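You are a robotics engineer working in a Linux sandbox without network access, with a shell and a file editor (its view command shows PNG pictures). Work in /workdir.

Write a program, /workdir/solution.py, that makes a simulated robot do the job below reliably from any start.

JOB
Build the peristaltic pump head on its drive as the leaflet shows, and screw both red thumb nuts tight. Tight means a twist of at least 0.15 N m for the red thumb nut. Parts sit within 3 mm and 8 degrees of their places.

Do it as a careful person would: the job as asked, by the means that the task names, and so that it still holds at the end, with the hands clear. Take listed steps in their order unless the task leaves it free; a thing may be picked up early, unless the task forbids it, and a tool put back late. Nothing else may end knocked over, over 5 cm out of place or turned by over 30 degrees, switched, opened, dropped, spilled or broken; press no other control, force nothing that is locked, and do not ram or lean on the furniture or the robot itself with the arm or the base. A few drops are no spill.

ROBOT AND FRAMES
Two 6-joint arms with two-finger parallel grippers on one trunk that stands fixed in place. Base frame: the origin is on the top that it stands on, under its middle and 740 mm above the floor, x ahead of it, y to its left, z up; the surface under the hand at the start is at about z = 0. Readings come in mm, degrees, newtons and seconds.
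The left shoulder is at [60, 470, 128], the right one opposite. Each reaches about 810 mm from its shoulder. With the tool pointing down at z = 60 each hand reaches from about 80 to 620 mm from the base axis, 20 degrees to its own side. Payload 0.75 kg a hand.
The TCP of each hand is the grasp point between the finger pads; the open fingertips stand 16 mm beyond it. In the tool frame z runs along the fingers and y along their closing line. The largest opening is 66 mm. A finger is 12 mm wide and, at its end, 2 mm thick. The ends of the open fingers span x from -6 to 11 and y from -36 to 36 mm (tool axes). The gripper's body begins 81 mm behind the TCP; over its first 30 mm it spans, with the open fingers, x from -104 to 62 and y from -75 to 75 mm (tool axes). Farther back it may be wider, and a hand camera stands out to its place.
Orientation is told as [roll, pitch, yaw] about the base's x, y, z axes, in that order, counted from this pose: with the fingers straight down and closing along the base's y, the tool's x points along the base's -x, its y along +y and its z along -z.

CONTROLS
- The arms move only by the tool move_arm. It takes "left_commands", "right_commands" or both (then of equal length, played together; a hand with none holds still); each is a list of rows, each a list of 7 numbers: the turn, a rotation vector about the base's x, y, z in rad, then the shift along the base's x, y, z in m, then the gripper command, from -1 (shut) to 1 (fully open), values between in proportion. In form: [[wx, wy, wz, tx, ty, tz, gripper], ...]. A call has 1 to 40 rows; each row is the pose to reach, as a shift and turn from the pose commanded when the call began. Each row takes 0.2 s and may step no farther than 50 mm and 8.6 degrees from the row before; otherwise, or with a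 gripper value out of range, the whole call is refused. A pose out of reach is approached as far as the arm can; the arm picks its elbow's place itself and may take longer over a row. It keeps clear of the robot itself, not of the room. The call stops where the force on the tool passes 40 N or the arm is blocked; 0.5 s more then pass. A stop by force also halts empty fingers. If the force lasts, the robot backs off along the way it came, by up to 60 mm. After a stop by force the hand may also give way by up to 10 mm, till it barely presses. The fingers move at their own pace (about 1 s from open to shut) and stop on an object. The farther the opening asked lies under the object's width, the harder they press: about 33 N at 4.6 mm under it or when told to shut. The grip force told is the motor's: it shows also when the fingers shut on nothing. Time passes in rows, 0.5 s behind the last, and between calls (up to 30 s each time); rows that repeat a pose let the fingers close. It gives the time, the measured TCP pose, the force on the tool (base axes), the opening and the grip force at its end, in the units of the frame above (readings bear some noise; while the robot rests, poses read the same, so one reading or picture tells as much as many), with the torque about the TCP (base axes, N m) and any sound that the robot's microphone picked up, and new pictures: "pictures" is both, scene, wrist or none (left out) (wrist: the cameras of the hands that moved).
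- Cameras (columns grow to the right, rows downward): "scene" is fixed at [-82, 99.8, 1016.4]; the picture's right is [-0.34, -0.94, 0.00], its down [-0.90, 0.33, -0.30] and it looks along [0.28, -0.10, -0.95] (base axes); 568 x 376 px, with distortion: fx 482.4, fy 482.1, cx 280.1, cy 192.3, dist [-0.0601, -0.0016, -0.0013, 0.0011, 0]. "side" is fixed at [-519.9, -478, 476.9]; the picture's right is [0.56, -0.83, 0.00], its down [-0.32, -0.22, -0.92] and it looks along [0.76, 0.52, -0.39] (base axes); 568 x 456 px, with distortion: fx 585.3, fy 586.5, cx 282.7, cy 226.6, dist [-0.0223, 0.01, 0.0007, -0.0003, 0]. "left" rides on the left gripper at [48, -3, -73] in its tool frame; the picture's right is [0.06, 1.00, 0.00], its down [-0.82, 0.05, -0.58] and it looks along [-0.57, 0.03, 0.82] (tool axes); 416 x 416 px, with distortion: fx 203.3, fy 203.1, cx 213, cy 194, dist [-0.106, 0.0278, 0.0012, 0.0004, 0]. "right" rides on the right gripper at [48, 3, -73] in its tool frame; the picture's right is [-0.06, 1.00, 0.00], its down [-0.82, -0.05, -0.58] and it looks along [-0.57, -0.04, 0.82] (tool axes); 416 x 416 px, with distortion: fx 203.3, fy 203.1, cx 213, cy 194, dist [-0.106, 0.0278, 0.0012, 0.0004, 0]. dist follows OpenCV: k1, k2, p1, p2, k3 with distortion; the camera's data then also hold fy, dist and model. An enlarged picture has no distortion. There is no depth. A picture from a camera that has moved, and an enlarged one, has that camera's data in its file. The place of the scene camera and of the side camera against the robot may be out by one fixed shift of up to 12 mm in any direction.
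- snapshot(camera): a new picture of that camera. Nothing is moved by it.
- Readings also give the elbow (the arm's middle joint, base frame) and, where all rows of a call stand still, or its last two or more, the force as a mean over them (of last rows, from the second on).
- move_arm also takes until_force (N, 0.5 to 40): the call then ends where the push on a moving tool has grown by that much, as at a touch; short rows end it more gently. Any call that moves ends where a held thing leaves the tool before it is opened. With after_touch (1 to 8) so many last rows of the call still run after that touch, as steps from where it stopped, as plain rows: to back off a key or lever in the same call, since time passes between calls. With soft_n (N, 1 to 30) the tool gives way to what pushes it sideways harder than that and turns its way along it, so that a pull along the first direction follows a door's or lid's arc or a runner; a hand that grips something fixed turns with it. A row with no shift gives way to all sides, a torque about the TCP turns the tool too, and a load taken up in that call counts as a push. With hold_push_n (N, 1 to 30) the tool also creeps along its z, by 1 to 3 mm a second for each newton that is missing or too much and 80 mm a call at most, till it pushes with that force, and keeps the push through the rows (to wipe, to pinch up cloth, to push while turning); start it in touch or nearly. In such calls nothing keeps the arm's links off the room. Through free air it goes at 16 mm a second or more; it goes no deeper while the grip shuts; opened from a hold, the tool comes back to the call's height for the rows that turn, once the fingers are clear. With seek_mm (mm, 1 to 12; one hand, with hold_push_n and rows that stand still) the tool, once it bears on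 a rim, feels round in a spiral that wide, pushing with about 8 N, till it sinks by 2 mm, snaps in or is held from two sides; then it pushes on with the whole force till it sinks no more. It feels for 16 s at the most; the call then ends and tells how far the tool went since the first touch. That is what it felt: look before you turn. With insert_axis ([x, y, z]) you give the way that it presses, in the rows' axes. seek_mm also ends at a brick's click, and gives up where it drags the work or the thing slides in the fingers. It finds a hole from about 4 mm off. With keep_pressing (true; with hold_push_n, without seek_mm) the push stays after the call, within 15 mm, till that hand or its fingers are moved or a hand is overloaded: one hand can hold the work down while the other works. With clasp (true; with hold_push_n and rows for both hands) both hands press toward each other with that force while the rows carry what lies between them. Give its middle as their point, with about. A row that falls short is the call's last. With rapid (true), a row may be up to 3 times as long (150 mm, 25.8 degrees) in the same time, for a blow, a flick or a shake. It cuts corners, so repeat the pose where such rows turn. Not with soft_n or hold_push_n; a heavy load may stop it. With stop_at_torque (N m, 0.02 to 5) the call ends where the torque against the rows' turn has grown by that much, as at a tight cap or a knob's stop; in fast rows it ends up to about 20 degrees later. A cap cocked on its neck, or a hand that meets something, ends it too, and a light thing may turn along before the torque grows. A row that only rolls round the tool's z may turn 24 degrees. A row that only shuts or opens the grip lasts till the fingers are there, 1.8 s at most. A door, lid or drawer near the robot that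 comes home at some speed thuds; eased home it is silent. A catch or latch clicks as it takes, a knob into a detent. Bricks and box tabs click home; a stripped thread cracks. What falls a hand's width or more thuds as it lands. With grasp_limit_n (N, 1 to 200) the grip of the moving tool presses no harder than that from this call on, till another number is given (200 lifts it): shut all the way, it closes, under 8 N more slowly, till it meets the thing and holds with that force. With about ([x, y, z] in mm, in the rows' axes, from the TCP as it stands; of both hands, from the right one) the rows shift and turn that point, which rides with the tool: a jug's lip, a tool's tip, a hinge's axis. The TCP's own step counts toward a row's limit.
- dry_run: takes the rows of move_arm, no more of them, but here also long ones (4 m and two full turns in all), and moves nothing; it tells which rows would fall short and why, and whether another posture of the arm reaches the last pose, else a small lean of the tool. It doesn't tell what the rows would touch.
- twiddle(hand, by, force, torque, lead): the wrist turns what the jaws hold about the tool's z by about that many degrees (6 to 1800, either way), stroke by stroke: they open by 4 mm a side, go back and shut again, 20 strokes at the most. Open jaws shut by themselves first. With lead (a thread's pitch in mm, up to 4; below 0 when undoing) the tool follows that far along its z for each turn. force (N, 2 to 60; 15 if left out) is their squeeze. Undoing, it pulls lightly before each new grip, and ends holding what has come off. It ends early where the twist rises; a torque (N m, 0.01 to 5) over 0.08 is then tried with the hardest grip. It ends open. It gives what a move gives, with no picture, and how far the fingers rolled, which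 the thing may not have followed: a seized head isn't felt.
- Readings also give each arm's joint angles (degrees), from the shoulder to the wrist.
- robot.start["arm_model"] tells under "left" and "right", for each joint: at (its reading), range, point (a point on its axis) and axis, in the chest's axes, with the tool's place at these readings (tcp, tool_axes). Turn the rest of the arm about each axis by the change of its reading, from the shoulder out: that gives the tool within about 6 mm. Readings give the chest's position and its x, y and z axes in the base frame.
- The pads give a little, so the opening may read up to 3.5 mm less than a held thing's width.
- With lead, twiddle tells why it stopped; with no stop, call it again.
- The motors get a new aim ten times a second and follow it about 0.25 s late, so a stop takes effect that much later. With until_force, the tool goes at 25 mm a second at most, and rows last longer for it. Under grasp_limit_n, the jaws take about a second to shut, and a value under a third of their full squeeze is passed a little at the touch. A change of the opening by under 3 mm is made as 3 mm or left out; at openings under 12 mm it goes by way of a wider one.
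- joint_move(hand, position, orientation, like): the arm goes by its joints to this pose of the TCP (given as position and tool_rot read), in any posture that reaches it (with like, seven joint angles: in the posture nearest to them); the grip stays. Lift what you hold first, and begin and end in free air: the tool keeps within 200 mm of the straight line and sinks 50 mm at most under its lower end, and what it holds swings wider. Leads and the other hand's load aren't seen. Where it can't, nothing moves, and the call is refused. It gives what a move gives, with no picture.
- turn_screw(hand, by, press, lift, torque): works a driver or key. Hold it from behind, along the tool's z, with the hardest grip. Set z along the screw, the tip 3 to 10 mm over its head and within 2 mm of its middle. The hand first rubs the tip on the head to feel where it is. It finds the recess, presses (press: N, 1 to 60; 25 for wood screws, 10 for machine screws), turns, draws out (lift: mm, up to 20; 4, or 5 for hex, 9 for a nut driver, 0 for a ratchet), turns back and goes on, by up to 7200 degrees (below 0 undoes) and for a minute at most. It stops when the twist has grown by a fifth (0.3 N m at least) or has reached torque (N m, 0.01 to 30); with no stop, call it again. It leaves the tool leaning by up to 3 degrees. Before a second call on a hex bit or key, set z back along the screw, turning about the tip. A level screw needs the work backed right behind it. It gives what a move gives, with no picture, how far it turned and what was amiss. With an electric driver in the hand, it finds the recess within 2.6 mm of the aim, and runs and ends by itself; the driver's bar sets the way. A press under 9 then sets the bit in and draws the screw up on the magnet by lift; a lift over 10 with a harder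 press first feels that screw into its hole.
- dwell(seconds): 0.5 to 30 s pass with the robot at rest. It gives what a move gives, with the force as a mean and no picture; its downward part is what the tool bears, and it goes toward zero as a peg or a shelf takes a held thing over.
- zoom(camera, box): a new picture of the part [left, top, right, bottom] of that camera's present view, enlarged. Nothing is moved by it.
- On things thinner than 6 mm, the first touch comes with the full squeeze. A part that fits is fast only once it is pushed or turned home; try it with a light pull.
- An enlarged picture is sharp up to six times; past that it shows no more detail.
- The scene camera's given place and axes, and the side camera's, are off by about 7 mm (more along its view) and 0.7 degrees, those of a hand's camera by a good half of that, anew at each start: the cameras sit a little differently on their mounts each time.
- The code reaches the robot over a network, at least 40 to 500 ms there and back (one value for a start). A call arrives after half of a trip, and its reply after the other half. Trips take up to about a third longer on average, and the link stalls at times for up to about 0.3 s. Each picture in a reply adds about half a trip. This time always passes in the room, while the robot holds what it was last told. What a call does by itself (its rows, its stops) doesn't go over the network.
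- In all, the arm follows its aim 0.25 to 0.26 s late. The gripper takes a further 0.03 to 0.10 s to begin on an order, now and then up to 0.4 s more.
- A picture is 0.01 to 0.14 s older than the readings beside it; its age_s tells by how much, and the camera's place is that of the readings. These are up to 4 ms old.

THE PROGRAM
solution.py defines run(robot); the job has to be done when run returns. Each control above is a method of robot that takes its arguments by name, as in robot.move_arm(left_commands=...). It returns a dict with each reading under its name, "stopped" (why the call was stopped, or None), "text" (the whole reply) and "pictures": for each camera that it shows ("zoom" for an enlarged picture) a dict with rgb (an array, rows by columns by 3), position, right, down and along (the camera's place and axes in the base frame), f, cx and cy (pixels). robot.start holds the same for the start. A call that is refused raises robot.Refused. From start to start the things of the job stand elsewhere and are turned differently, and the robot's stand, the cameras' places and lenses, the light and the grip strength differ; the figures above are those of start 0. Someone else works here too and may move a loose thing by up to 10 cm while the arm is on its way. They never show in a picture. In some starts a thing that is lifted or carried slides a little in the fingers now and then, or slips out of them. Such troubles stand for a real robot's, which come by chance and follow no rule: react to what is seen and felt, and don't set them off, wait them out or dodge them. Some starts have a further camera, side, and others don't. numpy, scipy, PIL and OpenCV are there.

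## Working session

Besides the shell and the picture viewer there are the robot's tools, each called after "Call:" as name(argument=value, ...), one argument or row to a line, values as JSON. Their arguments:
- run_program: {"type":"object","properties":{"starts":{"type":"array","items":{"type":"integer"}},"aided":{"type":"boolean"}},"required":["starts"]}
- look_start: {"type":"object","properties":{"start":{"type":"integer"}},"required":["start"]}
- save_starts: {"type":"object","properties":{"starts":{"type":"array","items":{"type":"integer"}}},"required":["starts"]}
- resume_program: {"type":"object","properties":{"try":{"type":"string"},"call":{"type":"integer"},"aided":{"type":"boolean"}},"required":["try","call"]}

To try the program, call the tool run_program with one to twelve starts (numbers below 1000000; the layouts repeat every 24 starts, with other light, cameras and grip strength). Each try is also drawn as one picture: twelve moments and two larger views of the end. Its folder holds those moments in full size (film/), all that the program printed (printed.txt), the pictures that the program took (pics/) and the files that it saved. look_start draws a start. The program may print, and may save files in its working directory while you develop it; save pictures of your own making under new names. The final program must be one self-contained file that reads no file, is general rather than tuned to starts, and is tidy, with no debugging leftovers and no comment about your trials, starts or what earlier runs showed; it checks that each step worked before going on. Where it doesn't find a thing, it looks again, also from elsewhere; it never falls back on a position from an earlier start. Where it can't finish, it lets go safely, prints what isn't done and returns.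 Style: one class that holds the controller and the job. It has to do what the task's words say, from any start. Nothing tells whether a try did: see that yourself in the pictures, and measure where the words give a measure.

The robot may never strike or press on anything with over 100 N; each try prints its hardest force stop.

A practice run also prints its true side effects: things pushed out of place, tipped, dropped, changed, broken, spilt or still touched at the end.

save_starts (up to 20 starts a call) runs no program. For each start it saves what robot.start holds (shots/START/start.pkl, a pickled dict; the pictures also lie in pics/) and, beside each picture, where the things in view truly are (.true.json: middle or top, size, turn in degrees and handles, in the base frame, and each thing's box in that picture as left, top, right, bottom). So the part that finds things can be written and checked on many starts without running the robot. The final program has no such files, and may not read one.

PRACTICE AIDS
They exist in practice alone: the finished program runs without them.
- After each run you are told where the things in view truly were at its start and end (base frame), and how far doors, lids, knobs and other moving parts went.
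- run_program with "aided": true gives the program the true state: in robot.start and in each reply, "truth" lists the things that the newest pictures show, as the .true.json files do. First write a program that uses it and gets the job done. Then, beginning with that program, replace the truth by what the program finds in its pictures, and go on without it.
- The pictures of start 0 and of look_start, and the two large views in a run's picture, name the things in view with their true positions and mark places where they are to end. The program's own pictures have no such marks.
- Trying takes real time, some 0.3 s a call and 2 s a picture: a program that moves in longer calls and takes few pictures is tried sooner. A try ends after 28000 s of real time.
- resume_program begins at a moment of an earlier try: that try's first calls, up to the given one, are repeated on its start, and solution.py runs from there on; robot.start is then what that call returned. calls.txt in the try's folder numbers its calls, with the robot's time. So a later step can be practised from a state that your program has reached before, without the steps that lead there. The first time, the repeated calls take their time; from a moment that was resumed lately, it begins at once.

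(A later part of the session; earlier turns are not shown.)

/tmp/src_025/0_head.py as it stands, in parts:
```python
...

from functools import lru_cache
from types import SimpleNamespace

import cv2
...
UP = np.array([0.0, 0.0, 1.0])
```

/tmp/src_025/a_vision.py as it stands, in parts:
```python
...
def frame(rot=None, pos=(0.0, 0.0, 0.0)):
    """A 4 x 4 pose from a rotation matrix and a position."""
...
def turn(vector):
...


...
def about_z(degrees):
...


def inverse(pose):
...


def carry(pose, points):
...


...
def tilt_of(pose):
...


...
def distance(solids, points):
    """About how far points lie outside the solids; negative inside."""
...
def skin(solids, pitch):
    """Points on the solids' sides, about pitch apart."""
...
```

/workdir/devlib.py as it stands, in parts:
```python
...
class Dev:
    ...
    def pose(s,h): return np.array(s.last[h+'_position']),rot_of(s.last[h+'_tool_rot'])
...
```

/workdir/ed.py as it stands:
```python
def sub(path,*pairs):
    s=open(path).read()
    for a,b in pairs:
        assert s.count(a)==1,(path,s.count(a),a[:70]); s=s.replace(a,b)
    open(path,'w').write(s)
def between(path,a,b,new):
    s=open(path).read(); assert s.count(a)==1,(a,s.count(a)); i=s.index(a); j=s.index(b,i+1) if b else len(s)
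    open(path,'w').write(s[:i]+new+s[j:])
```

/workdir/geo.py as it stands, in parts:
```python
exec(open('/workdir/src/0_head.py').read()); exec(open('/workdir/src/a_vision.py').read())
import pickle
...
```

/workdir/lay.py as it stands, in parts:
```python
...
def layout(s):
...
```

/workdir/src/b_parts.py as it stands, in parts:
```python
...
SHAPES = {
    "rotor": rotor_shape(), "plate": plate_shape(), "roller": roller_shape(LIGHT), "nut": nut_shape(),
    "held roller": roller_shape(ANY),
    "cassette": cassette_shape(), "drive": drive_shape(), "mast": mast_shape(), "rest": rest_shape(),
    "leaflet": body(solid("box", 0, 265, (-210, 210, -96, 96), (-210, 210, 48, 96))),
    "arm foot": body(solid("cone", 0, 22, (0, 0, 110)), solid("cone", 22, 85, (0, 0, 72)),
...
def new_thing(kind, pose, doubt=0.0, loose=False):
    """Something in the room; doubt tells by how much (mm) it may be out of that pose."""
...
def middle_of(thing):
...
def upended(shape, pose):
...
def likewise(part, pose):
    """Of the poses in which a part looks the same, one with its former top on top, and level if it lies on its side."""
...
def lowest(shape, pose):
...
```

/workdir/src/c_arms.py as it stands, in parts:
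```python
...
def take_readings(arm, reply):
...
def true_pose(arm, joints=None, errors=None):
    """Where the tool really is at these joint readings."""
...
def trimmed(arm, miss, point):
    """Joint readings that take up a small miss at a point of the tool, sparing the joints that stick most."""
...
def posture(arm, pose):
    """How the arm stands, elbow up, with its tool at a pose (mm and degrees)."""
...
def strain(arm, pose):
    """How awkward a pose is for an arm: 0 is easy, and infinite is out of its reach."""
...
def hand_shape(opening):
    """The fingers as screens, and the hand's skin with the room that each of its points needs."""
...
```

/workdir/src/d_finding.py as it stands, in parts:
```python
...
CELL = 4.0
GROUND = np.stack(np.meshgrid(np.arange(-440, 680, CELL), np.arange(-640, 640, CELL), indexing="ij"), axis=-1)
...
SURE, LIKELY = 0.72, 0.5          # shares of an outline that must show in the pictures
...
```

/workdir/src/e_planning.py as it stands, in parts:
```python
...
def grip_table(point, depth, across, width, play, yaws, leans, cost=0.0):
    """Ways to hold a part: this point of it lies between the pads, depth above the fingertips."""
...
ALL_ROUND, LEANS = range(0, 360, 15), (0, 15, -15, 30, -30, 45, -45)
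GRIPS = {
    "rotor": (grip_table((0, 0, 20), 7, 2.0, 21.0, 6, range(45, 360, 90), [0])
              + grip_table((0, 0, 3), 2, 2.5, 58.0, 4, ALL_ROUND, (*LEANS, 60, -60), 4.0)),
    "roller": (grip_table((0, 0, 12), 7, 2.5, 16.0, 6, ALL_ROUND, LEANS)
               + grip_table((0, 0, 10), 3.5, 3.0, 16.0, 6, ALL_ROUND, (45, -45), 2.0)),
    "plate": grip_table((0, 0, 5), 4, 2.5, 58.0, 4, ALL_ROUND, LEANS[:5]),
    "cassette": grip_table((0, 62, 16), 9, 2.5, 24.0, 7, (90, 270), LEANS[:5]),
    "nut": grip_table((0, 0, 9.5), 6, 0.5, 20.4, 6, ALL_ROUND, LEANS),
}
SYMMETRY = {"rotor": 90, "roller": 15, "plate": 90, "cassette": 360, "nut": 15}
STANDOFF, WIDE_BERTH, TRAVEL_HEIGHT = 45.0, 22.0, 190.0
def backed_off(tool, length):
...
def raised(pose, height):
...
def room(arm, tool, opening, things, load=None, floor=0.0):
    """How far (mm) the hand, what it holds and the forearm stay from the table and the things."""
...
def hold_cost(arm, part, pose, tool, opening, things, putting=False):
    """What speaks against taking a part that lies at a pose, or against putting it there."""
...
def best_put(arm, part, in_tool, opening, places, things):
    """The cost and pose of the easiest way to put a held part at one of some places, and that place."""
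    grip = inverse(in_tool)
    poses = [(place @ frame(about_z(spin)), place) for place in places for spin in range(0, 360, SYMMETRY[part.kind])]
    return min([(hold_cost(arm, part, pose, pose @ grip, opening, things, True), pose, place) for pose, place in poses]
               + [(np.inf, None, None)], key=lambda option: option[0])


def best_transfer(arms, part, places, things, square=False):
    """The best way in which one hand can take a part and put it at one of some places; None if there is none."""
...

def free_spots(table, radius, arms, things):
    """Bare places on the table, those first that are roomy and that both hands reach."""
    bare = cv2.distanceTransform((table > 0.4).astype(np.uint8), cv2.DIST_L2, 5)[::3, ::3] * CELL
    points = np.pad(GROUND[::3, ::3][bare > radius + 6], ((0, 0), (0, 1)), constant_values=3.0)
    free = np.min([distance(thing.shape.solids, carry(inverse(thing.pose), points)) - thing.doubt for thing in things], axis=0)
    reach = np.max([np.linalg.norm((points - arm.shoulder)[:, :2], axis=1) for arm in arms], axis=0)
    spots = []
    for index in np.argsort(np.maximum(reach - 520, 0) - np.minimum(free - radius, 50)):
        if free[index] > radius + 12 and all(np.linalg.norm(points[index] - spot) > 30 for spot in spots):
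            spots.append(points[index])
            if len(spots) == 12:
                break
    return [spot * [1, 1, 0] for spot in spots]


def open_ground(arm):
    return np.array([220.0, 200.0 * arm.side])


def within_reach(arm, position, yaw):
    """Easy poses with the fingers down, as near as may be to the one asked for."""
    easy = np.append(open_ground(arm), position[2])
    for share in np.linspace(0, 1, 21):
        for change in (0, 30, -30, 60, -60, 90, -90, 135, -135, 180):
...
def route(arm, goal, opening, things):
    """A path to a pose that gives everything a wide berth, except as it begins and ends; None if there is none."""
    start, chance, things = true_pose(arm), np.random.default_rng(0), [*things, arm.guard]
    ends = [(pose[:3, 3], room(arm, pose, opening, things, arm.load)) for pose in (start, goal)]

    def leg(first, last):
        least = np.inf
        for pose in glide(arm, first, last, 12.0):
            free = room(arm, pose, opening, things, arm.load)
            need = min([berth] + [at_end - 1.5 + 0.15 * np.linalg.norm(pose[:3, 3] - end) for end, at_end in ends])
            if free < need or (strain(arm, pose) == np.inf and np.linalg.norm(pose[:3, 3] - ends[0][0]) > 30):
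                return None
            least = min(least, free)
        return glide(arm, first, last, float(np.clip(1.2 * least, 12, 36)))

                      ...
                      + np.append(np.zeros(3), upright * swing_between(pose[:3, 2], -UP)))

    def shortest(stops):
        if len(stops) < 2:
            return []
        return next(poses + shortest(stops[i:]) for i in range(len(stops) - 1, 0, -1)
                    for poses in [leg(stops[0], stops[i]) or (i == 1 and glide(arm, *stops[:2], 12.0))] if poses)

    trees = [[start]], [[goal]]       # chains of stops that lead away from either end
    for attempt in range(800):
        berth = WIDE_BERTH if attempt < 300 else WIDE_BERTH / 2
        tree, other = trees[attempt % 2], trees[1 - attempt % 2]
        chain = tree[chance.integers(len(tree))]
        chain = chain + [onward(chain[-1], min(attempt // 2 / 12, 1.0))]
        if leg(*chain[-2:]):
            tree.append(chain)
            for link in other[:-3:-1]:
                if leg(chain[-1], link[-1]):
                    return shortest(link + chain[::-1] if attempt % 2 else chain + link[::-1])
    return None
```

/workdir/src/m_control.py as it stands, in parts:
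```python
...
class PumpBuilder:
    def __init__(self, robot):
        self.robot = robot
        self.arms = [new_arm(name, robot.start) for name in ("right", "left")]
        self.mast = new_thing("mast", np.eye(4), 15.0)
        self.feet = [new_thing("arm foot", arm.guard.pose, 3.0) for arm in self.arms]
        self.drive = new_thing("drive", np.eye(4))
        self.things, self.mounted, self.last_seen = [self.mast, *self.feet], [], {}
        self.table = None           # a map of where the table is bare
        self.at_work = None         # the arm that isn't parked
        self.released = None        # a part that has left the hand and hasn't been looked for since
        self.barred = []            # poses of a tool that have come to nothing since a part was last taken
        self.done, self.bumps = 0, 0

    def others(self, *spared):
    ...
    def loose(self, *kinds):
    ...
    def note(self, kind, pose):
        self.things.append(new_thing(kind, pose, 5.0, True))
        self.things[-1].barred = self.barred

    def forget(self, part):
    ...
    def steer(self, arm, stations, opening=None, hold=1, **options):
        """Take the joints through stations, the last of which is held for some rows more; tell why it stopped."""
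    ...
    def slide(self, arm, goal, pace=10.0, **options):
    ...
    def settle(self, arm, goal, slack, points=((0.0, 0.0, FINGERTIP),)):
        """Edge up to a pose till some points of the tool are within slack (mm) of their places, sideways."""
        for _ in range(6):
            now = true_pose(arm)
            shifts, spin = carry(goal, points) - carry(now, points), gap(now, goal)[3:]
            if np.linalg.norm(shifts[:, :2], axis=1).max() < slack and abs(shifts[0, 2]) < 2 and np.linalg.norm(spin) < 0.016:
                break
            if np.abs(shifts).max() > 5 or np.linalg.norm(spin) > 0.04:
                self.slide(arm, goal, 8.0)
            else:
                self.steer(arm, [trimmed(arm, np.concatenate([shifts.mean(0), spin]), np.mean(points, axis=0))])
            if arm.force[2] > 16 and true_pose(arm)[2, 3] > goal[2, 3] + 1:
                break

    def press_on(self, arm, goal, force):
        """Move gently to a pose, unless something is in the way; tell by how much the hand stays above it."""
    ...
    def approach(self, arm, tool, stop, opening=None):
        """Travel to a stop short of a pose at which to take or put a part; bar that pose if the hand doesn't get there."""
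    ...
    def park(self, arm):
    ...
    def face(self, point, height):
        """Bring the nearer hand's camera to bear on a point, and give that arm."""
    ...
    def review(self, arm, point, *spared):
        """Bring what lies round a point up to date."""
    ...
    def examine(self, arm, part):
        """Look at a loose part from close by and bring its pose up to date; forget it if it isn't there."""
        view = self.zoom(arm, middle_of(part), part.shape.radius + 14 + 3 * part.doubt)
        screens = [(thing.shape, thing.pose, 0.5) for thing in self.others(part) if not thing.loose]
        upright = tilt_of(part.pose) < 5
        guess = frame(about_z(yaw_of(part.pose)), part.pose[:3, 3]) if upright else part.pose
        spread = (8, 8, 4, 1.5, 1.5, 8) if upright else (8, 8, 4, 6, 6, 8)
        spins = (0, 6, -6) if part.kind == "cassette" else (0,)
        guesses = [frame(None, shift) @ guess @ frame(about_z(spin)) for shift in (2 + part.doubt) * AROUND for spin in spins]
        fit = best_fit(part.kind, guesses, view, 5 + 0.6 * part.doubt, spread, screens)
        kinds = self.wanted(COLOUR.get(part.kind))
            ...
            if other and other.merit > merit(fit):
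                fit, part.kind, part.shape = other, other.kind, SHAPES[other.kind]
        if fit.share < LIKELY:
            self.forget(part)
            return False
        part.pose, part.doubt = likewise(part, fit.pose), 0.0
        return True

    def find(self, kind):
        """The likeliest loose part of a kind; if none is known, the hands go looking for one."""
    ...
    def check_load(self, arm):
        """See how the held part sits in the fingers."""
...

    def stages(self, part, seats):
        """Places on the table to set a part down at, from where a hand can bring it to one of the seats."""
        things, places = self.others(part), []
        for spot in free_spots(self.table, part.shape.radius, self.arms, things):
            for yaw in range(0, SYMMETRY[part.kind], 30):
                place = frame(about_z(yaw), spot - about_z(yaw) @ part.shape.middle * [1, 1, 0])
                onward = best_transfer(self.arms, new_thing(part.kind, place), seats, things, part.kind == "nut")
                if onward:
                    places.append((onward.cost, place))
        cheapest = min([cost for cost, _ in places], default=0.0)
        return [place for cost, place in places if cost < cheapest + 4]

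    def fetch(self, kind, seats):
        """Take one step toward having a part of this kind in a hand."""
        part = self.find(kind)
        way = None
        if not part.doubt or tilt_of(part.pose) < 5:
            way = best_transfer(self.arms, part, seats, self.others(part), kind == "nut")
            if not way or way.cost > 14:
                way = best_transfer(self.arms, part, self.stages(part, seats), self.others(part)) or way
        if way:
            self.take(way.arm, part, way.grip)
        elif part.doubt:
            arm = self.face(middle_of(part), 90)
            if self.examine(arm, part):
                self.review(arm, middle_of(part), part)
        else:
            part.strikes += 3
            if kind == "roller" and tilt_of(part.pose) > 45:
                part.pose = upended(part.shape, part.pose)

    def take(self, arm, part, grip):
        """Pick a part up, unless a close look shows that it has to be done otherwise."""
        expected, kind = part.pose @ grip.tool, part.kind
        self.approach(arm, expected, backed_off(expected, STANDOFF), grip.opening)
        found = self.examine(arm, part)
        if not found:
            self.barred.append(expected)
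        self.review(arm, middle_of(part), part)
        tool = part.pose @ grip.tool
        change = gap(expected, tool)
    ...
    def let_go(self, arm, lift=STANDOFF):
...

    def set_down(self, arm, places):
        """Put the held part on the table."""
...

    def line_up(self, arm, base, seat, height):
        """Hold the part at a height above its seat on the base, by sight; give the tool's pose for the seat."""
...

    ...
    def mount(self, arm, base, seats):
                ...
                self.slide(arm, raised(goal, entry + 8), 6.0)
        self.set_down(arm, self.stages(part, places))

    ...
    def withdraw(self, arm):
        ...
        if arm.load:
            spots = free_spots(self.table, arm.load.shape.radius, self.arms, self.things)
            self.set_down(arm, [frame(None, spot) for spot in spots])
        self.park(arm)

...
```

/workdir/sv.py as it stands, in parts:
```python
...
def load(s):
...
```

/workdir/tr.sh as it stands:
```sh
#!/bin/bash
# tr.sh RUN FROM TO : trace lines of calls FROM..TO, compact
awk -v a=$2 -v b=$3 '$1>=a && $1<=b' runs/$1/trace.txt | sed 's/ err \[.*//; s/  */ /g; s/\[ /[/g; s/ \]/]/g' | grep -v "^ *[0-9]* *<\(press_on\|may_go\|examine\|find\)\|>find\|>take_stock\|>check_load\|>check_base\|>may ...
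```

```bash
cd /workdir && export OMP_NUM_THREADS=1; cat > q2.py <<'EOF'
from lib import *
run,ck,n,hand=sys.argv[1],sys.argv[2],int(sys.argv[3]),int(sys.argv[4])
L=pickle.load(open('runs/%s/log.pkl'%run,'rb'))
S,_=pickle.load(open('runs/%s/ckpt_%s.pkl'%(run,ck),'rb'))
a=S['arms'][hand]; take_readings(a,[e for e in L if e.get('n')==n and 'r' in e][0]['r'])
T=true_pose(a); print(T); st=posture(a,T); print(st)
h=hand_shape(round(a.opening)); P=carry(T,h.skin); F=np.linspace(st.elbow,st.wrist,12)
for t in S['things']:
    d=distance(SHAPES[t.kind].solids,carry(inverse(t.pose),P)); f=distance(SHAPES[t.kind].solids,carry(inverse(t.pose),F))
    if min(d.min(),f.min()-40)<60: print(t.kind,'%.1f'%d.min(),h.skin[d.argmin()],P[d.argmin()],'fore %.1f'%f.min())
print('floor',P[:,2].min(), h.skin[P[:,2].argmin()])
EOF
python3 q2.py 032_start211 142 160 1;  python3 q2.py 032_start211 142 163 1 | tail -5; python3 -c "
from lay import *
import json,glob
print([ (t['name'],t.get('centre'),t.get('size')) for t in layout(19) if 'leaf' in t['name'] or 'drive' in t['name']])"; python3 mont.py /tmp/a.png 2 runs/032_start211/film/07_263s.png runs/032_start211/film/08_388s.png
```

```text
[[  0.83  -0.27   0.48 288.49]
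 [ -0.23  -0.96  -0.15  -5.7 ]
 [  0.5    0.01  -0.86  75.06]
 [  0.     0.     0.     1.  ]]
namespace(shoulder=array([ 60.26, 471.15, 128.82]), elbow=array([114.34, 287.2 , 367.18]), wrist=array([191.91,  23.37, 247.43]), span=np.float64(481.5666454180412), heading=np.float64(-73.61629418068614), bend=np.float64(53.294839888168276), twist=np.float64(31.836725608075128), roll=np.float64(105.3325006672714))
drive 4.8 [-110.5  -11.  -110. ] [146.16  45.79 114.08] fore 131.4
rotor 6.1 [-105.  -22.  -99.] [159.01  53.54 107.22] fore 146.1
roller 12.3 [-105.    0.  -99.] [153.12  32.35 107.5 ] fore 152.1
roller 19.2 [-105.  -22.  -99.] [159.01  53.54 107.22] fore 152.6
roller 11.8 [-105.  -22.  -99.] [159.01  53.54 107.22] fore 151.7
floor 59.621866374563666 [-3.  -9.5 16. ]
rotor 2.0 [-100.  -22. -110.] [162.1   48.04 103.15] fore 131.9
roller 3.8 [-110.5    0.  -110. ] [148.04  28.58  98.94] fore 137.8
roller 9.8 [-116.  -22. -121.] [143.3   52.79 104.07] fore 138.4
roller -3.1 [-105.  -22.  -99.] [163.43  46.97  91.19] fore 137.5
floor 47.99849741621409 [-3.  -9.5 16. ]
[('pump drive', [147.0, 50.0, 58.0], [140.0, 152.0, 116.0]), ('pump head leaflet', [430.0, 112.0, 133.0], [420.0, 193.0, 265.0])]
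```

```bash
cd /workdir && export OMP_NUM_THREADS=1; python3 fitpics.py 032_start211 /tmp/a.png 174:0 174:2 179:1; cat > q3.py <<'EOF'
from lib import *
S,_=pickle.load(open('runs/032_start215/ckpt_398.pkl','rb'))
for t in S['things']: t.shape=SHAPES[t.kind]; print(t.kind,t.pose[:3,3],t.doubt,t.strikes)
nut=[t for t in S['things'] if t.kind=='nut' and t.loose][0]; a=S['arms'][1]; others=[t for t in S['things'] if t is not nut]
for g in GRIPS['nut']:
    T=nut.pose@g.tool; st=[backed_off(T,w) for w in (0,15,45)]
    s=max(strain(a,x) for x in st); r=min(room(a,x,g.opening,others,floor=lowest(nut.shape,nut.pose)) for x in st); p=posture(a,T)
    if s<np.inf and r>-4: print(g.lean,g.yaw,'%.1f %.1f'%(s,r),'span %.0f bend %.0f twist %.0f roll %.0f'%(p.span,p.bend,p.twist,p.roll),'guard %.1f'%room(a,T,g.opening,[a.guard],floor=-50))
print(posture(a,nut.pose@GRIPS['nut'][0].tool))
EOF
python3 q3.py; ./tr.sh 032_start215 398 402
```

```text
mast [8.74 0.43 0.56] 1.5 0
arm foot [  58.81 -469.85    0.  ] 3.0 0
arm foot [ 61.19 469.83   0.  ] 3.0 0
drive with cassette [212.29 -41.35  -0.01] 0.0 0
leaflet [488. -72.   0.] 10.0 0
rest [ 214.9  -256.13    0.85] 1.5 0
nut [108.57 356.08  -2.79] 0.0 3
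nut [212.38 -40.58 103.2 ] 0.0 0
0 285 0.0 -3.9 span 149 bend 47 twist 0 roll 9 guard -27.2
15 285 0.0 -0.8 span 192 bend 56 twist 2 roll 5 guard -15.3
15 300 0.0 -0.6 span 192 bend 56 twist 2 roll -3 guard -14.9
30 285 0.0 -1.5 span 233 bend 66 twist 2 roll 3 guard -7.5
30 300 0.0 -1.2 span 233 bend 66 twist 2 roll -2 guard -7.3
45 285 0.0 -1.4 span 270 bend 75 twist 3 roll 2 guard -8.3
45 300 0.0 -1.2 span 270 bend 76 twist 2 roll -1 guard -8.2
namespace(shoulder=array([ 61.19, 469.83, 127.69]), elbow=array([ 19.2 , 567.17, 414.64]), wrist=array([108.37, 360.44, 216.38]), span=np.float64(148.51706460609165), heading=np.float64(-66.66924884884851), bend=np.float64(47.511919195429364), twist=np.float64(0.3823400142929678), roll=np.float64(-66.15546656421759))
398 fit nut 0.87/135 at [212.4 -40.6 103.2] yaw -1.3 tilt 1.5 d [0.3 0.2 0.3 -0.2 -1.3 0.]
398 fit nut 0.85/133 at [212.6 -40.6 103.6] yaw -1.3 tilt 1.6 d [0.5 0.1 -4.3 -0.1 -1.4 0.]
398 <seated True
398 CHECKPOINT 398
398 >fit_part nut
398 >fetch nut [[266.8 -74.1 92.3]]
398 >stages nut[108.6 356.1 -2.8] [[266.8 -74.1 92.3]]
398 <stages [7]
398 >fetch nut [[266.8 -74.1 92.3]]
398 >go_over L [130 280.0] 300 -90.0
398 >travel L [130. 280. 300.] 66.0
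399 mv 15 went [-81.5 320. 152.2] off [0.7 1.1 1.6 -0.2 -0.4 -0.2] F [2. -2.6 2.7] w 65.6 j19 M-0.05 
400 >go_over L [170 70.0] 300 -90.0
400 >travel L [170. 70. 300.] 66.0
401 mv 6 went [39. -213.9 -1.6] off [-0.3 -2.7 0. 0.2 -0. -0.6] F [-1.5 8.6 -6.3] w 65.6 j15 M0.00 
402 >go_over R [130 -280.0] 300 90.0
402 >travel R [130. -280. 300.] 66.0
402 >park L
402 >travel L [200. 360. 300.] 66.0
```

View /tmp/a.png

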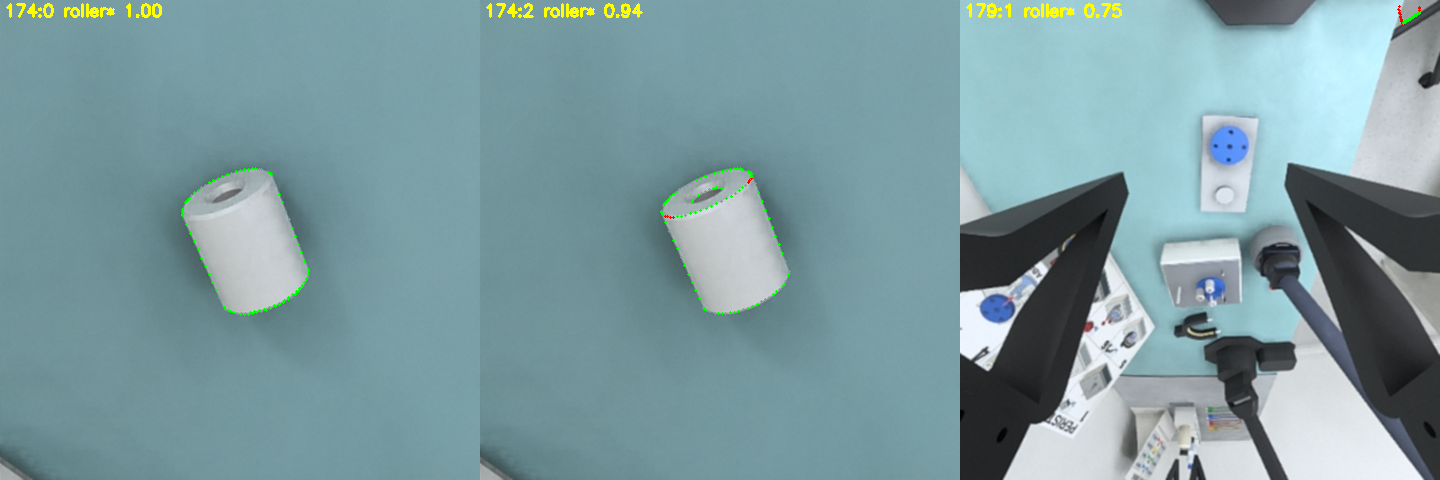

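```bash
cd /workdir && export OMP_NUM_THREADS=1; cat > q4.py <<'EOF'
from lib import *
S=pickle.load(open('runs/032_start211/state.pkl','rb'))
B=PumpBuilder.__new__(PumpBuilder); vars(B).update(S)
for t in B.things: t.shape=SHAPES[t.kind]
p=[t for t in B.loose('roller') if t.pose[0,3]>200][0]; print(p.pose,p.strikes,p.barred); others=B.others(p)
print(np.array(free_spots(B.table,p.shape.radius,B.arms,others))[:,:2].tolist())
for pose in (p.pose,upended(p.shape,p.pose)):
  p.pose=pose
  for a in B.arms:
    for g in GRIPS['roller']:
        T=p.pose@g.tool
        if T[2,2]>-0.6 or abs(T[2,1])>0.3: continue
        st=[backed_off(T,w) for w in (0,15,45)]
        s=max(strain(a,x) for x in st); r=min(room(a,x,g.opening,others,floor=lowest(p.shape,p.pose)) for x in st); q=posture(a,T)
        print(a.name,g.style,g.yaw,'%.1f %.1f'%(s,r),'span %.0f bend %.0f twist %.0f roll %.0f'%(q.span,q.bend,q.twist,q.roll))
im=cv2.resize(((B.table+1)*127).astype(np.uint8),None,fx=2,fy=2)[::-1,::-1]; cv2.imwrite('/tmp/a.png',im)
EOF
python3 q4.py
```

```text
[[   0.01    0.96    0.28  299.98]
 [   0.02   -0.28    0.96 -127.14]
 [   1.      0.     -0.02    9.16]
 [   0.      0.      0.      1.  ]] 6 [array([[  0.96,   0.28,   0.02, 299.36],
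       [  0.28,  -0.96,  -0.08, -11.29],
       [ -0.  ,   0.08,  -1.  ,  69.27],
       [  0.  ,   0.  ,   0.  ,   1.  ]])]
[[292.0, -4.0], [-92.0, 44.0], [-92.0, -64.0], [268.0, 20.0], [88.0, -52.0], [124.0, -52.0], [-68.0, 68.0], [160.0, -52.0], [292.0, -40.0], [196.0, -52.0], [-68.0, -88.0], [220.0, -76.0]]
right (16.0, 7, 45) 0 inf -21.8 span 575 bend 119 twist 11 roll 165
right (16.0, 7, 45) 15 inf -49.0 span 585 bend 125 twist 3 roll 156
right (16.0, 7, 45) 345 inf -5.2 span 567 bend 115 twist 20 roll 175
right (16.0, 7, -45) 165 inf -26.9 span 570 bend 116 twist 20 roll -5
right (16.0, 7, -45) 180 inf -31.4 span 578 bend 120 twist 11 roll -15
right (16.0, 7, -45) 195 inf -53.6 span 588 bend 126 twist 3 roll -24
right (16.0, 3.5, 45) 0 inf -20.3 span 575 bend 119 twist 11 roll 165
right (16.0, 3.5, 45) 15 inf -48.2 span 585 bend 125 twist 3 roll 156
right (16.0, 3.5, 45) 345 inf -2.5 span 567 bend 116 twist 20 roll 175
right (16.0, 3.5, -45) 165 inf -25.7 span 571 bend 116 twist 20 roll -5
right (16.0, 3.5, -45) 180 inf -31.0 span 579 bend 120 twist 11 roll -15
right (16.0, 3.5, -45) 195 inf -53.3 span 589 bend 126 twist 3 roll -24
left (16.0, 7, 45) 0 1.4 -21.8 span 528 bend 43 twist 53 roll 83
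left (16.0, 7, 45) 15 1.4 -49.0 span 558 bend 58 twist 53 roll 70
left (16.0, 7, 45) 345 1.8 -5.2 span 500 bend 27 twist 60 roll 100
left (16.0, 7, -45) 165 1.9 -26.9 span 498 bend 27 twist 61 roll -79
left (16.0, 7, -45) 180 1.4 -31.4 span 526 bend 42 twist 54 roll -96
left (16.0, 7, -45) 195 1.4 -53.6 span 555 bend 58 twist 53 roll -109
left (16.0, 3.5, 45) 0 1.4 -20.3 span 528 bend 43 twist 53 roll 83
left (16.0, 3.5, 45) 15 1.4 -48.2 span 558 bend 59 twist 52 roll 70
left (16.0, 3.5, 45) 345 1.8 -2.5 span 499 bend 27 twist 59 roll 99
left (16.0, 3.5, -45) 165 1.9 -25.7 span 497 bend 27 twist 61 roll -79
left (16.0, 3.5, -45) 180 1.4 -31.0 span 525 bend 43 twist 54 roll -96
left (16.0, 3.5, -45) 195 1.4 -53.3 span 555 bend 58 twist 53 roll -109
right (16.0, 7, 45) 0 inf -1.3 span 296 bend 19 twist 107 roll -129
right (16.0, 7, 45) 15 inf -5.2 span 280 bend 14 twist 164 roll 171
right (16.0, 7, 45) 345 inf -5.2 span 315 bend 32 twist 88 roll -105
right (16.0, 7, -45) 165 inf -4.5 span 311 bend 33 twist 90 roll 73
right (16.0, 7, -45) 180 inf -0.7 span 292 bend 20 twist 110 roll 49
right (16.0, 7, -45) 195 inf -4.5 span 276 bend 15 twist 164 roll -10
right (16.0, 3.5, 45) 0 inf 1.5 span 296 bend 19 twist 106 roll -127
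right (16.0, 3.5, 45) 15 inf -2.4 span 280 bend 14 twist 164 roll 171
right (16.0, 3.5, 45) 345 inf -2.4 span 315 bend 32 twist 88 roll -104
right (16.0, 3.5, -45) 165 inf -2.4 span 311 bend 33 twist 89 roll 74
right (16.0, 3.5, -45) 180 inf 1.5 span 292 bend 20 twist 108 roll 50
right (16.0, 3.5, -45) 195 inf -2.4 span 276 bend 15 twist 164 roll -9
left (16.0, 7, 45) 0 inf -5.6 span 757 bend 128 twist 28 roll -138
left (16.0, 7, 45) 15 inf -11.4 span 737 bend 123 twist 36 roll -145
left (16.0, 7, 45) 345 inf -5.2 span 778 bend 135 twist 20 roll -131
left (16.0, 7, -45) 165 inf -4.5 span 780 bend 134 twist 19 roll 48
left (16.0, 7, -45) 180 inf -6.7 span 760 bend 128 twist 28 roll 42
left (16.0, 7, -45) 195 inf -13.4 span 741 bend 123 twist 36 roll 34
left (16.0, 3.5, 45) 0 inf -5.6 span 757 bend 129 twist 28 roll -138
left (16.0, 3.5, 45) 15 inf -9.9 span 737 bend 123 twist 36 roll -145
left (16.0, 3.5, 45) 345 inf -2.4 span 778 bend 135 twist 20 roll -131
left (16.0, 3.5, -45) 165 inf -2.4 span 781 bend 135 twist 19 roll 49
left (16.0, 3.5, -45) 180 inf -6.9 span 761 bend 128 twist 28 roll 42
left (16.0, 3.5, -45) 195 inf -12.2 span 741 bend 123 twist 36 roll 34
```

View /tmp/a.png

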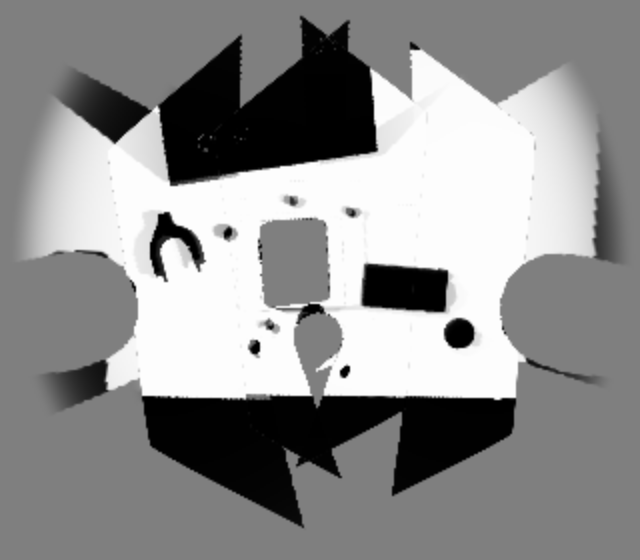

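```bash
cd /workdir && export OMP_NUM_THREADS=1; cat > /tmp/e.py <<'EOF'
from ed import *
sub('src/e_planning.py',
('''    return min([(hold_cost(arm, part, pose, pose @ grip, opening, things, True), pose, place) for pose, place in poses]
               + [(np.inf, None, None)], key=lambda option: option[0])''',
'''    options = [(hold_cost(arm, part, pose, pose @ grip, opening, things, True), pose, place) for pose, place in poses]
    return min([(np.inf, None, None), *options], key=lambda option: option[0])'''),
('''               + grip_table((0, 0, 10), 3.5, 3.0, 16.0, 6, ALL_ROUND, (45, -45), 2.0)),''',
'''               + grip_table((0, 0, 12), 6, 6.0, 16.0, 5, ALL_ROUND, LEANS[:5], 3.0)
               + grip_table((0, 0, 9.5), 1.0, 3.0, 16.0, 6, ALL_ROUND, (45, -45), 2.0)
               + grip_table((0, 0, 9.5), 4.0, 3.0, 16.0, 6, (0, 180), (90, -90), -10.0)),'''),
('''    "nut": grip_table((0, 0, 9.5), 6, 0.5, 20.4, 6, ALL_ROUND, LEANS),''',
'''    "nut": (grip_table((0, 0, 9.5), 6, 0.5, 20.4, 6, ALL_ROUND, LEANS)
            + grip_table((0, 0, 9.5), 5, 6.0, 20.4, 5, ALL_ROUND, LEANS, 3.0)
            + grip_table((0, 0, 9.0), 2.0, 3.0, 20.4, 6, ALL_ROUND, (45, -45, 135, -135), 0.0)
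            + grip_table((0, 0, 9.0), 5.0, 3.0, 20.4, 6, (0, 180), (90, -90), -10.0)),'''),
('''    ends = [(pose[:3, 3], room(arm, pose, opening, things, arm.load)) for pose in (start, goal)]
''','''    ends = [(pose[:3, 3], room(arm, pose, opening, things, arm.load)) for pose in (start, goal)]
    if room(arm, goal, opening, things[:-1], arm.load) < -1:
        return None
'''))
between('src/e_planning.py','def free_spots(','def open_ground','''def free_spots(table, radius, arms, things):
    """Bare and roomy places on the table: some that both hands reach, and some for each hand alone."""
    bare = cv2.distanceTransform((table > 0.4).astype(np.uint8), cv2.DIST_L2, 5)[::3, ::3] * CELL
    points = np.pad(GROUND[::3, ::3][bare > radius + 6], ((0, 0), (0, 1)))
    low, high = (np.min([distance(thing.shape.solids, carry(inverse(thing.pose), points + height * UP)) - thing.doubt
                         for thing in things if height < thing.shape.middle[2] * 2], axis=0) for height in (3, 60))
    roomy, spots = np.minimum(low - radius, 40) + 0.4 * np.minimum(high, 130), []
    for group, count, easy in ((arms, 8, 530), (arms[:1], 11, 380), (arms[1:], 14, 380)):
        reach = np.max([np.linalg.norm((points - arm.shoulder)[:, :2], axis=1) for arm in group], axis=0)
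        for index in np.argsort(np.maximum(reach - easy, 0) - roomy):
            if len(spots) == count:
                break
            if low[index] > radius + 12 and all(np.linalg.norm(points[index] - spot) > 35 for spot in spots):
                spots.append(points[index])
    return spots


def lying_at(shape, rot, spot):
    """The pose of a thing that rests on the table with its middle over a spot."""
    return frame(rot, spot - rot @ shape.middle * [1, 1, 0] - lowest(shape, frame(rot)) * UP)


''')
between('src/m_control.py','    def stages(self','    def take(self','''    def stages(self, part, seats):
        """Lists of places on the table to set a part down at on its way to one of the seats, the best first."""
        things, places = self.others(part), []
        spots = free_spots(self.table, part.shape.radius, self.arms, things)
        for spot in spots:
            for yaw in range(0, SYMMETRY[part.kind], 30):
                place = lying_at(part.shape, about_z(yaw), spot)
                onward = best_transfer(self.arms, new_thing(part.kind, place), seats, things, part.kind == "nut")
                if onward:
                    places.append((onward.cost, place))
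        cheapest = min([cost for cost, _ in places], default=0.0)
        yield [place for cost, place in places if cost < cheapest + 4]
        yield [place for cost, place in places if cost >= cheapest + 4]
        if part.kind in ("roller", "nut") and tilt_of(part.pose) > 45:
            sideways = [(lying_at(part.shape, about_z(yaw) @ turn([0, -np.pi / 2, 0]), spot), frame(None, spot))
                        for spot in spots[7:] for yaw in range(0, 360, 30)]
            yield [place for place, upright in sideways
                   if best_transfer(self.arms, new_thing(part.kind, place), [upright], things)]

    def way_for(self, part, seats):
        """The best way to take a part: straight to one of the seats, or else by way of the table."""
        direct = best_transfer(self.arms, part, seats, self.others(part), part.kind == "nut")
        if not direct or direct.cost > 14:
            for places in self.stages(part, seats):
                way = best_transfer(self.arms, part, places, self.others(part))
                if way:
                    return way
        return direct

    def fetch(self, kind, seats):
        """Take one step toward having a part of this kind in a hand."""
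        part = self.find(kind)
        way = self.way_for(part, seats) if not part.doubt or tilt_of(part.pose) < 5 else None
        if way:
            self.take(way.arm, part, way.grip)
        elif part.doubt:
            arm = self.face(middle_of(part), 90)
            if self.examine(arm, part):
                self.review(arm, middle_of(part), part)
        else:
            part.strikes += 2
            part.doubt = 2.0 * (part.strikes == 4)
            if kind == "roller" and tilt_of(part.pose) > 45:
                part.pose = likewise(part, upended(part.shape, part.pose))

''')
between('src/m_control.py','    def set_down(self','    def line_up','''    def set_down(self, arm, choices):
        """Put the held part on the table, at a place from the first of some lists that has one within reach."""
        part = arm.load
        poses = (best_put(arm, part, part.in_tool, part.opening, places, self.things)[1] for places in choices)
        pose = next((pose for pose in poses if pose is not None), None)
        if pose is None:
            raise RuntimeError("no place to set the %s down" % part.kind)
        goal = pose @ inverse(part.in_tool)
        self.approach(arm, goal, raised(goal, STANDOFF))
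        self.check_load(arm)
        goal = pose @ inverse(part.in_tool)
        self.settle(arm, raised(goal, 12), 2.0)
        if self.press_on(arm, raised(goal, -12), 10) > 22:
            self.barred.append(goal)
            self.slide(arm, raised(goal, STANDOFF))
        else:
            self.let_go(arm)

    def anywhere(self, part):
        return [lying_at(part.shape, about_z(yaw), spot) for yaw in range(0, SYMMETRY[part.kind], 30)
                for spot in free_spots(self.table, part.shape.radius, self.arms, self.things)]

''')
sub('src/m_control.py',
('''        self.set_down(arm, self.stages(part, places))''','''        self.set_down(arm, chain(self.stages(part, places), [self.anywhere(part)]))'''),
('''            spots = free_spots(self.table, arm.load.shape.radius, self.arms, self.things)
            self.set_down(arm, [frame(None, spot) for spot in spots])
        self.park(arm)''','''            self.set_down(arm, [self.anywhere(arm.load)])
        if not arm.load:
            self.park(arm)'''),
('''            if np.abs(shifts).max() > 5 or np.linalg.norm(spin) > 0.04:
                self.slide(arm, goal, 8.0)
            else:
                self.steer(arm, [trimmed(arm, np.concatenate([shifts.mean(0), spin]), np.mean(points, axis=0))])
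            if arm.force[2] > 16 and true_pose(arm)[2, 3] > goal[2, 3] + 1:''',
'''            if np.abs(shifts).max() > 5 or np.linalg.norm(spin) > 0.04:
                stopped = self.slide(arm, goal, 8.0)
            else:
                stopped = self.steer(arm, [trimmed(arm, np.concatenate([shifts.mean(0), spin]), np.mean(points, axis=0))])
            if stopped or (arm.force[2] > 16 and true_pose(arm)[2, 3] > goal[2, 3] + 1):'''),
('''        self.barred = []  ''','''        self.phantoms = []          # places at which a part was looked for in vain
        self.barred = []  '''),
('''        self.things.append(new_thing(kind, pose, 5.0, True))
        self.things[-1].barred = self.barred
''','''        part = new_thing(kind, pose, 5.0, True)
        part.barred = self.barred
        part.strikes = 2 * sum(np.linalg.norm(middle_of(part) - place) < 20 for place in self.phantoms)
        self.things.append(part)
'''),
('''        if fit.share < LIKELY:
            self.forget(part)
            return False
        part.pose, part.doubt = likewise''','''        if fit.share < LIKELY:
            self.phantoms.append(middle_of(part))
            self.forget(part)
            return False
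        part.pose, part.doubt = likewise'''))
sub('src/0_head.py',('from functools import lru_cache\n','from functools import lru_cache\nfrom itertools import chain\n'))
sub('src/e_planning.py',('''        chain = tree[chance.integers(len(tree))]
        chain = chain + [onward(chain[-1], min(attempt // 2 / 12, 1.0))]
        if leg(*chain[-2:]):
            tree.append(chain)
            for link in other[:-3:-1]:
                if leg(chain[-1], link[-1]):
                    return shortest(link + chain[::-1] if attempt % 2 else chain + link[::-1])''',
'''        branch = tree[chance.integers(len(tree))]
        branch = branch + [onward(branch[-1], min(attempt // 2 / 12, 1.0))]
        if leg(*branch[-2:]):
            tree.append(branch)
            for link in other[:-3:-1]:
                if leg(branch[-1], link[-1]):
                    return shortest(link + branch[::-1] if attempt % 2 else branch + link[::-1])'''),
('# chains of stops that lead away','# rows of stops that lead away'))
EOF
PYTHONPATH=. python3 /tmp/e.py; cat src/0_head.py; cat feas.py
```

```text
"""Builds the peristaltic pump head on its drive and tightens both thumb nuts."""

from functools import lru_cache
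from itertools import chain
from types import SimpleNamespace

import cv2
import numpy as np
from scipy.ndimage import gaussian_filter1d
from scipy.optimize import least_squares
from scipy.spatial.transform import Rotation

UP = np.array([0.0, 0.0, 1.0])


from lib import *
from lay import layout
KIND={'rotor':'rotor','rotor plate':'plate','roller':'roller','red thumb nut':'nut','tube cassette':'cassette'}
def world(s):
    L=[]
    for k in (s,s+24):
        for t in layout(k):
            if not any(u['name']==t['name'] and np.hypot(*np.subtract(u['centre'],t['centre'])[:2])<8 for u in L): L.append(t)
    things=[new_thing('mast',np.eye(4),6)]
    for t in L:
        R=about_z(t['yaw']); c=np.array([*t['centre'][:2],0.]); n=t['name']
        if 'drive' in n: drive=new_thing('drive',frame(R,c-R@[0,14,0])); things.append(drive)
        elif 'leafl' in n: things.append(new_thing('leaflet',frame(R,c),10))
        elif 'rest' in n: things.append(new_thing('rest',frame(R,c),1.5))
        elif n=='tube cassette': things.append(new_thing('cassette',frame(R,c-R@[0,13,0]),1.5,True))
        elif n in KIND: things.append(new_thing(KIND[n],frame(R,c+UP*18*(n=='rotor plate')),1.5,True))
    return things,drive
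def put(arm,pose): arm.joints=joints_along(arm,glide(arm,true_pose(arm),pose))[-1]
if __name__=='__main__':
  st=pickle.load(open('shots/0/start.pkl','rb'))
  for s in map(int,sys.argv[1:]):
    arms=[new_arm(n,st) for n in ('right','left')]
    things,drive=world(s); things+=[new_thing('arm foot',a.guard.pose,3) for a in arms]
    out=[]; seats={k:[drive.pose@frame(None,np.add(o,(0,0,COLLAR*(k in('roller','plate'))))) for o in v] for k,v in SEATS.items()}
    park=lambda a:tool_pose([200,360*a.side,300],-45*a.side)
    for kind in ORDER:
        parts=[t for t in things if t.loose and t.kind==kind]
        if not parts: out.append(kind[:3]+':hid'); continue
        part=parts[0]; others=[t for t in things if t is not part]; t0=time.time()
        way=best_transfer(arms,part,seats[kind],others,kind=='nut'); tag=''
        if not way or way.cost>14:
            tag='S'; stages=[frame(about_z(y),(220,sg*150,0)) for sg in(1,-1) for y in range(0,SYMMETRY[kind],30)]
            way=best_transfer(arms,part,stages,[t for t in others if np.linalg.norm(middle_of(t)-middle_of(part))<200 or t.kind in('mast','leaflet')]) or way
        if not way: out.append('%s%s:NOGRIP'%(kind[:3],part.pose[:2,3].round())); things=others; continue
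        a=way.arm; tool=part.pose@way.grip.tool; put(a,park(a))
        r1=route(a,backed_off(tool,STANDOFF),66,things)
        put(a,raised(tool,30)); part.in_tool=inverse(way.grip.tool); a.load=part
        c,pose,place=best_put(a,part,part.in_tool,way.grip.opening,seats[kind],others)
        r2=route(a,raised(pose,50)@inverse(part.in_tool) if pose is not None else park(a),20,others); a.load=None
        if pose is None: pose=place=seats[kind][0]
        seats[kind]=[x for x in seats[kind] if x is not place]; part.pose,part.loose,part.doubt=pose,False,0
        out.append('%s:%s%s%.0f/%s/%s%s'%(kind[:3],tag,a.name[0],way.cost,len(r1) if r1 else 'NONE',len(r2) if r2 else 'NONE','(%.0fs)'%(time.time()-t0) if time.time()-t0>4 else ''))
    print(s,*out,flush=True)
```

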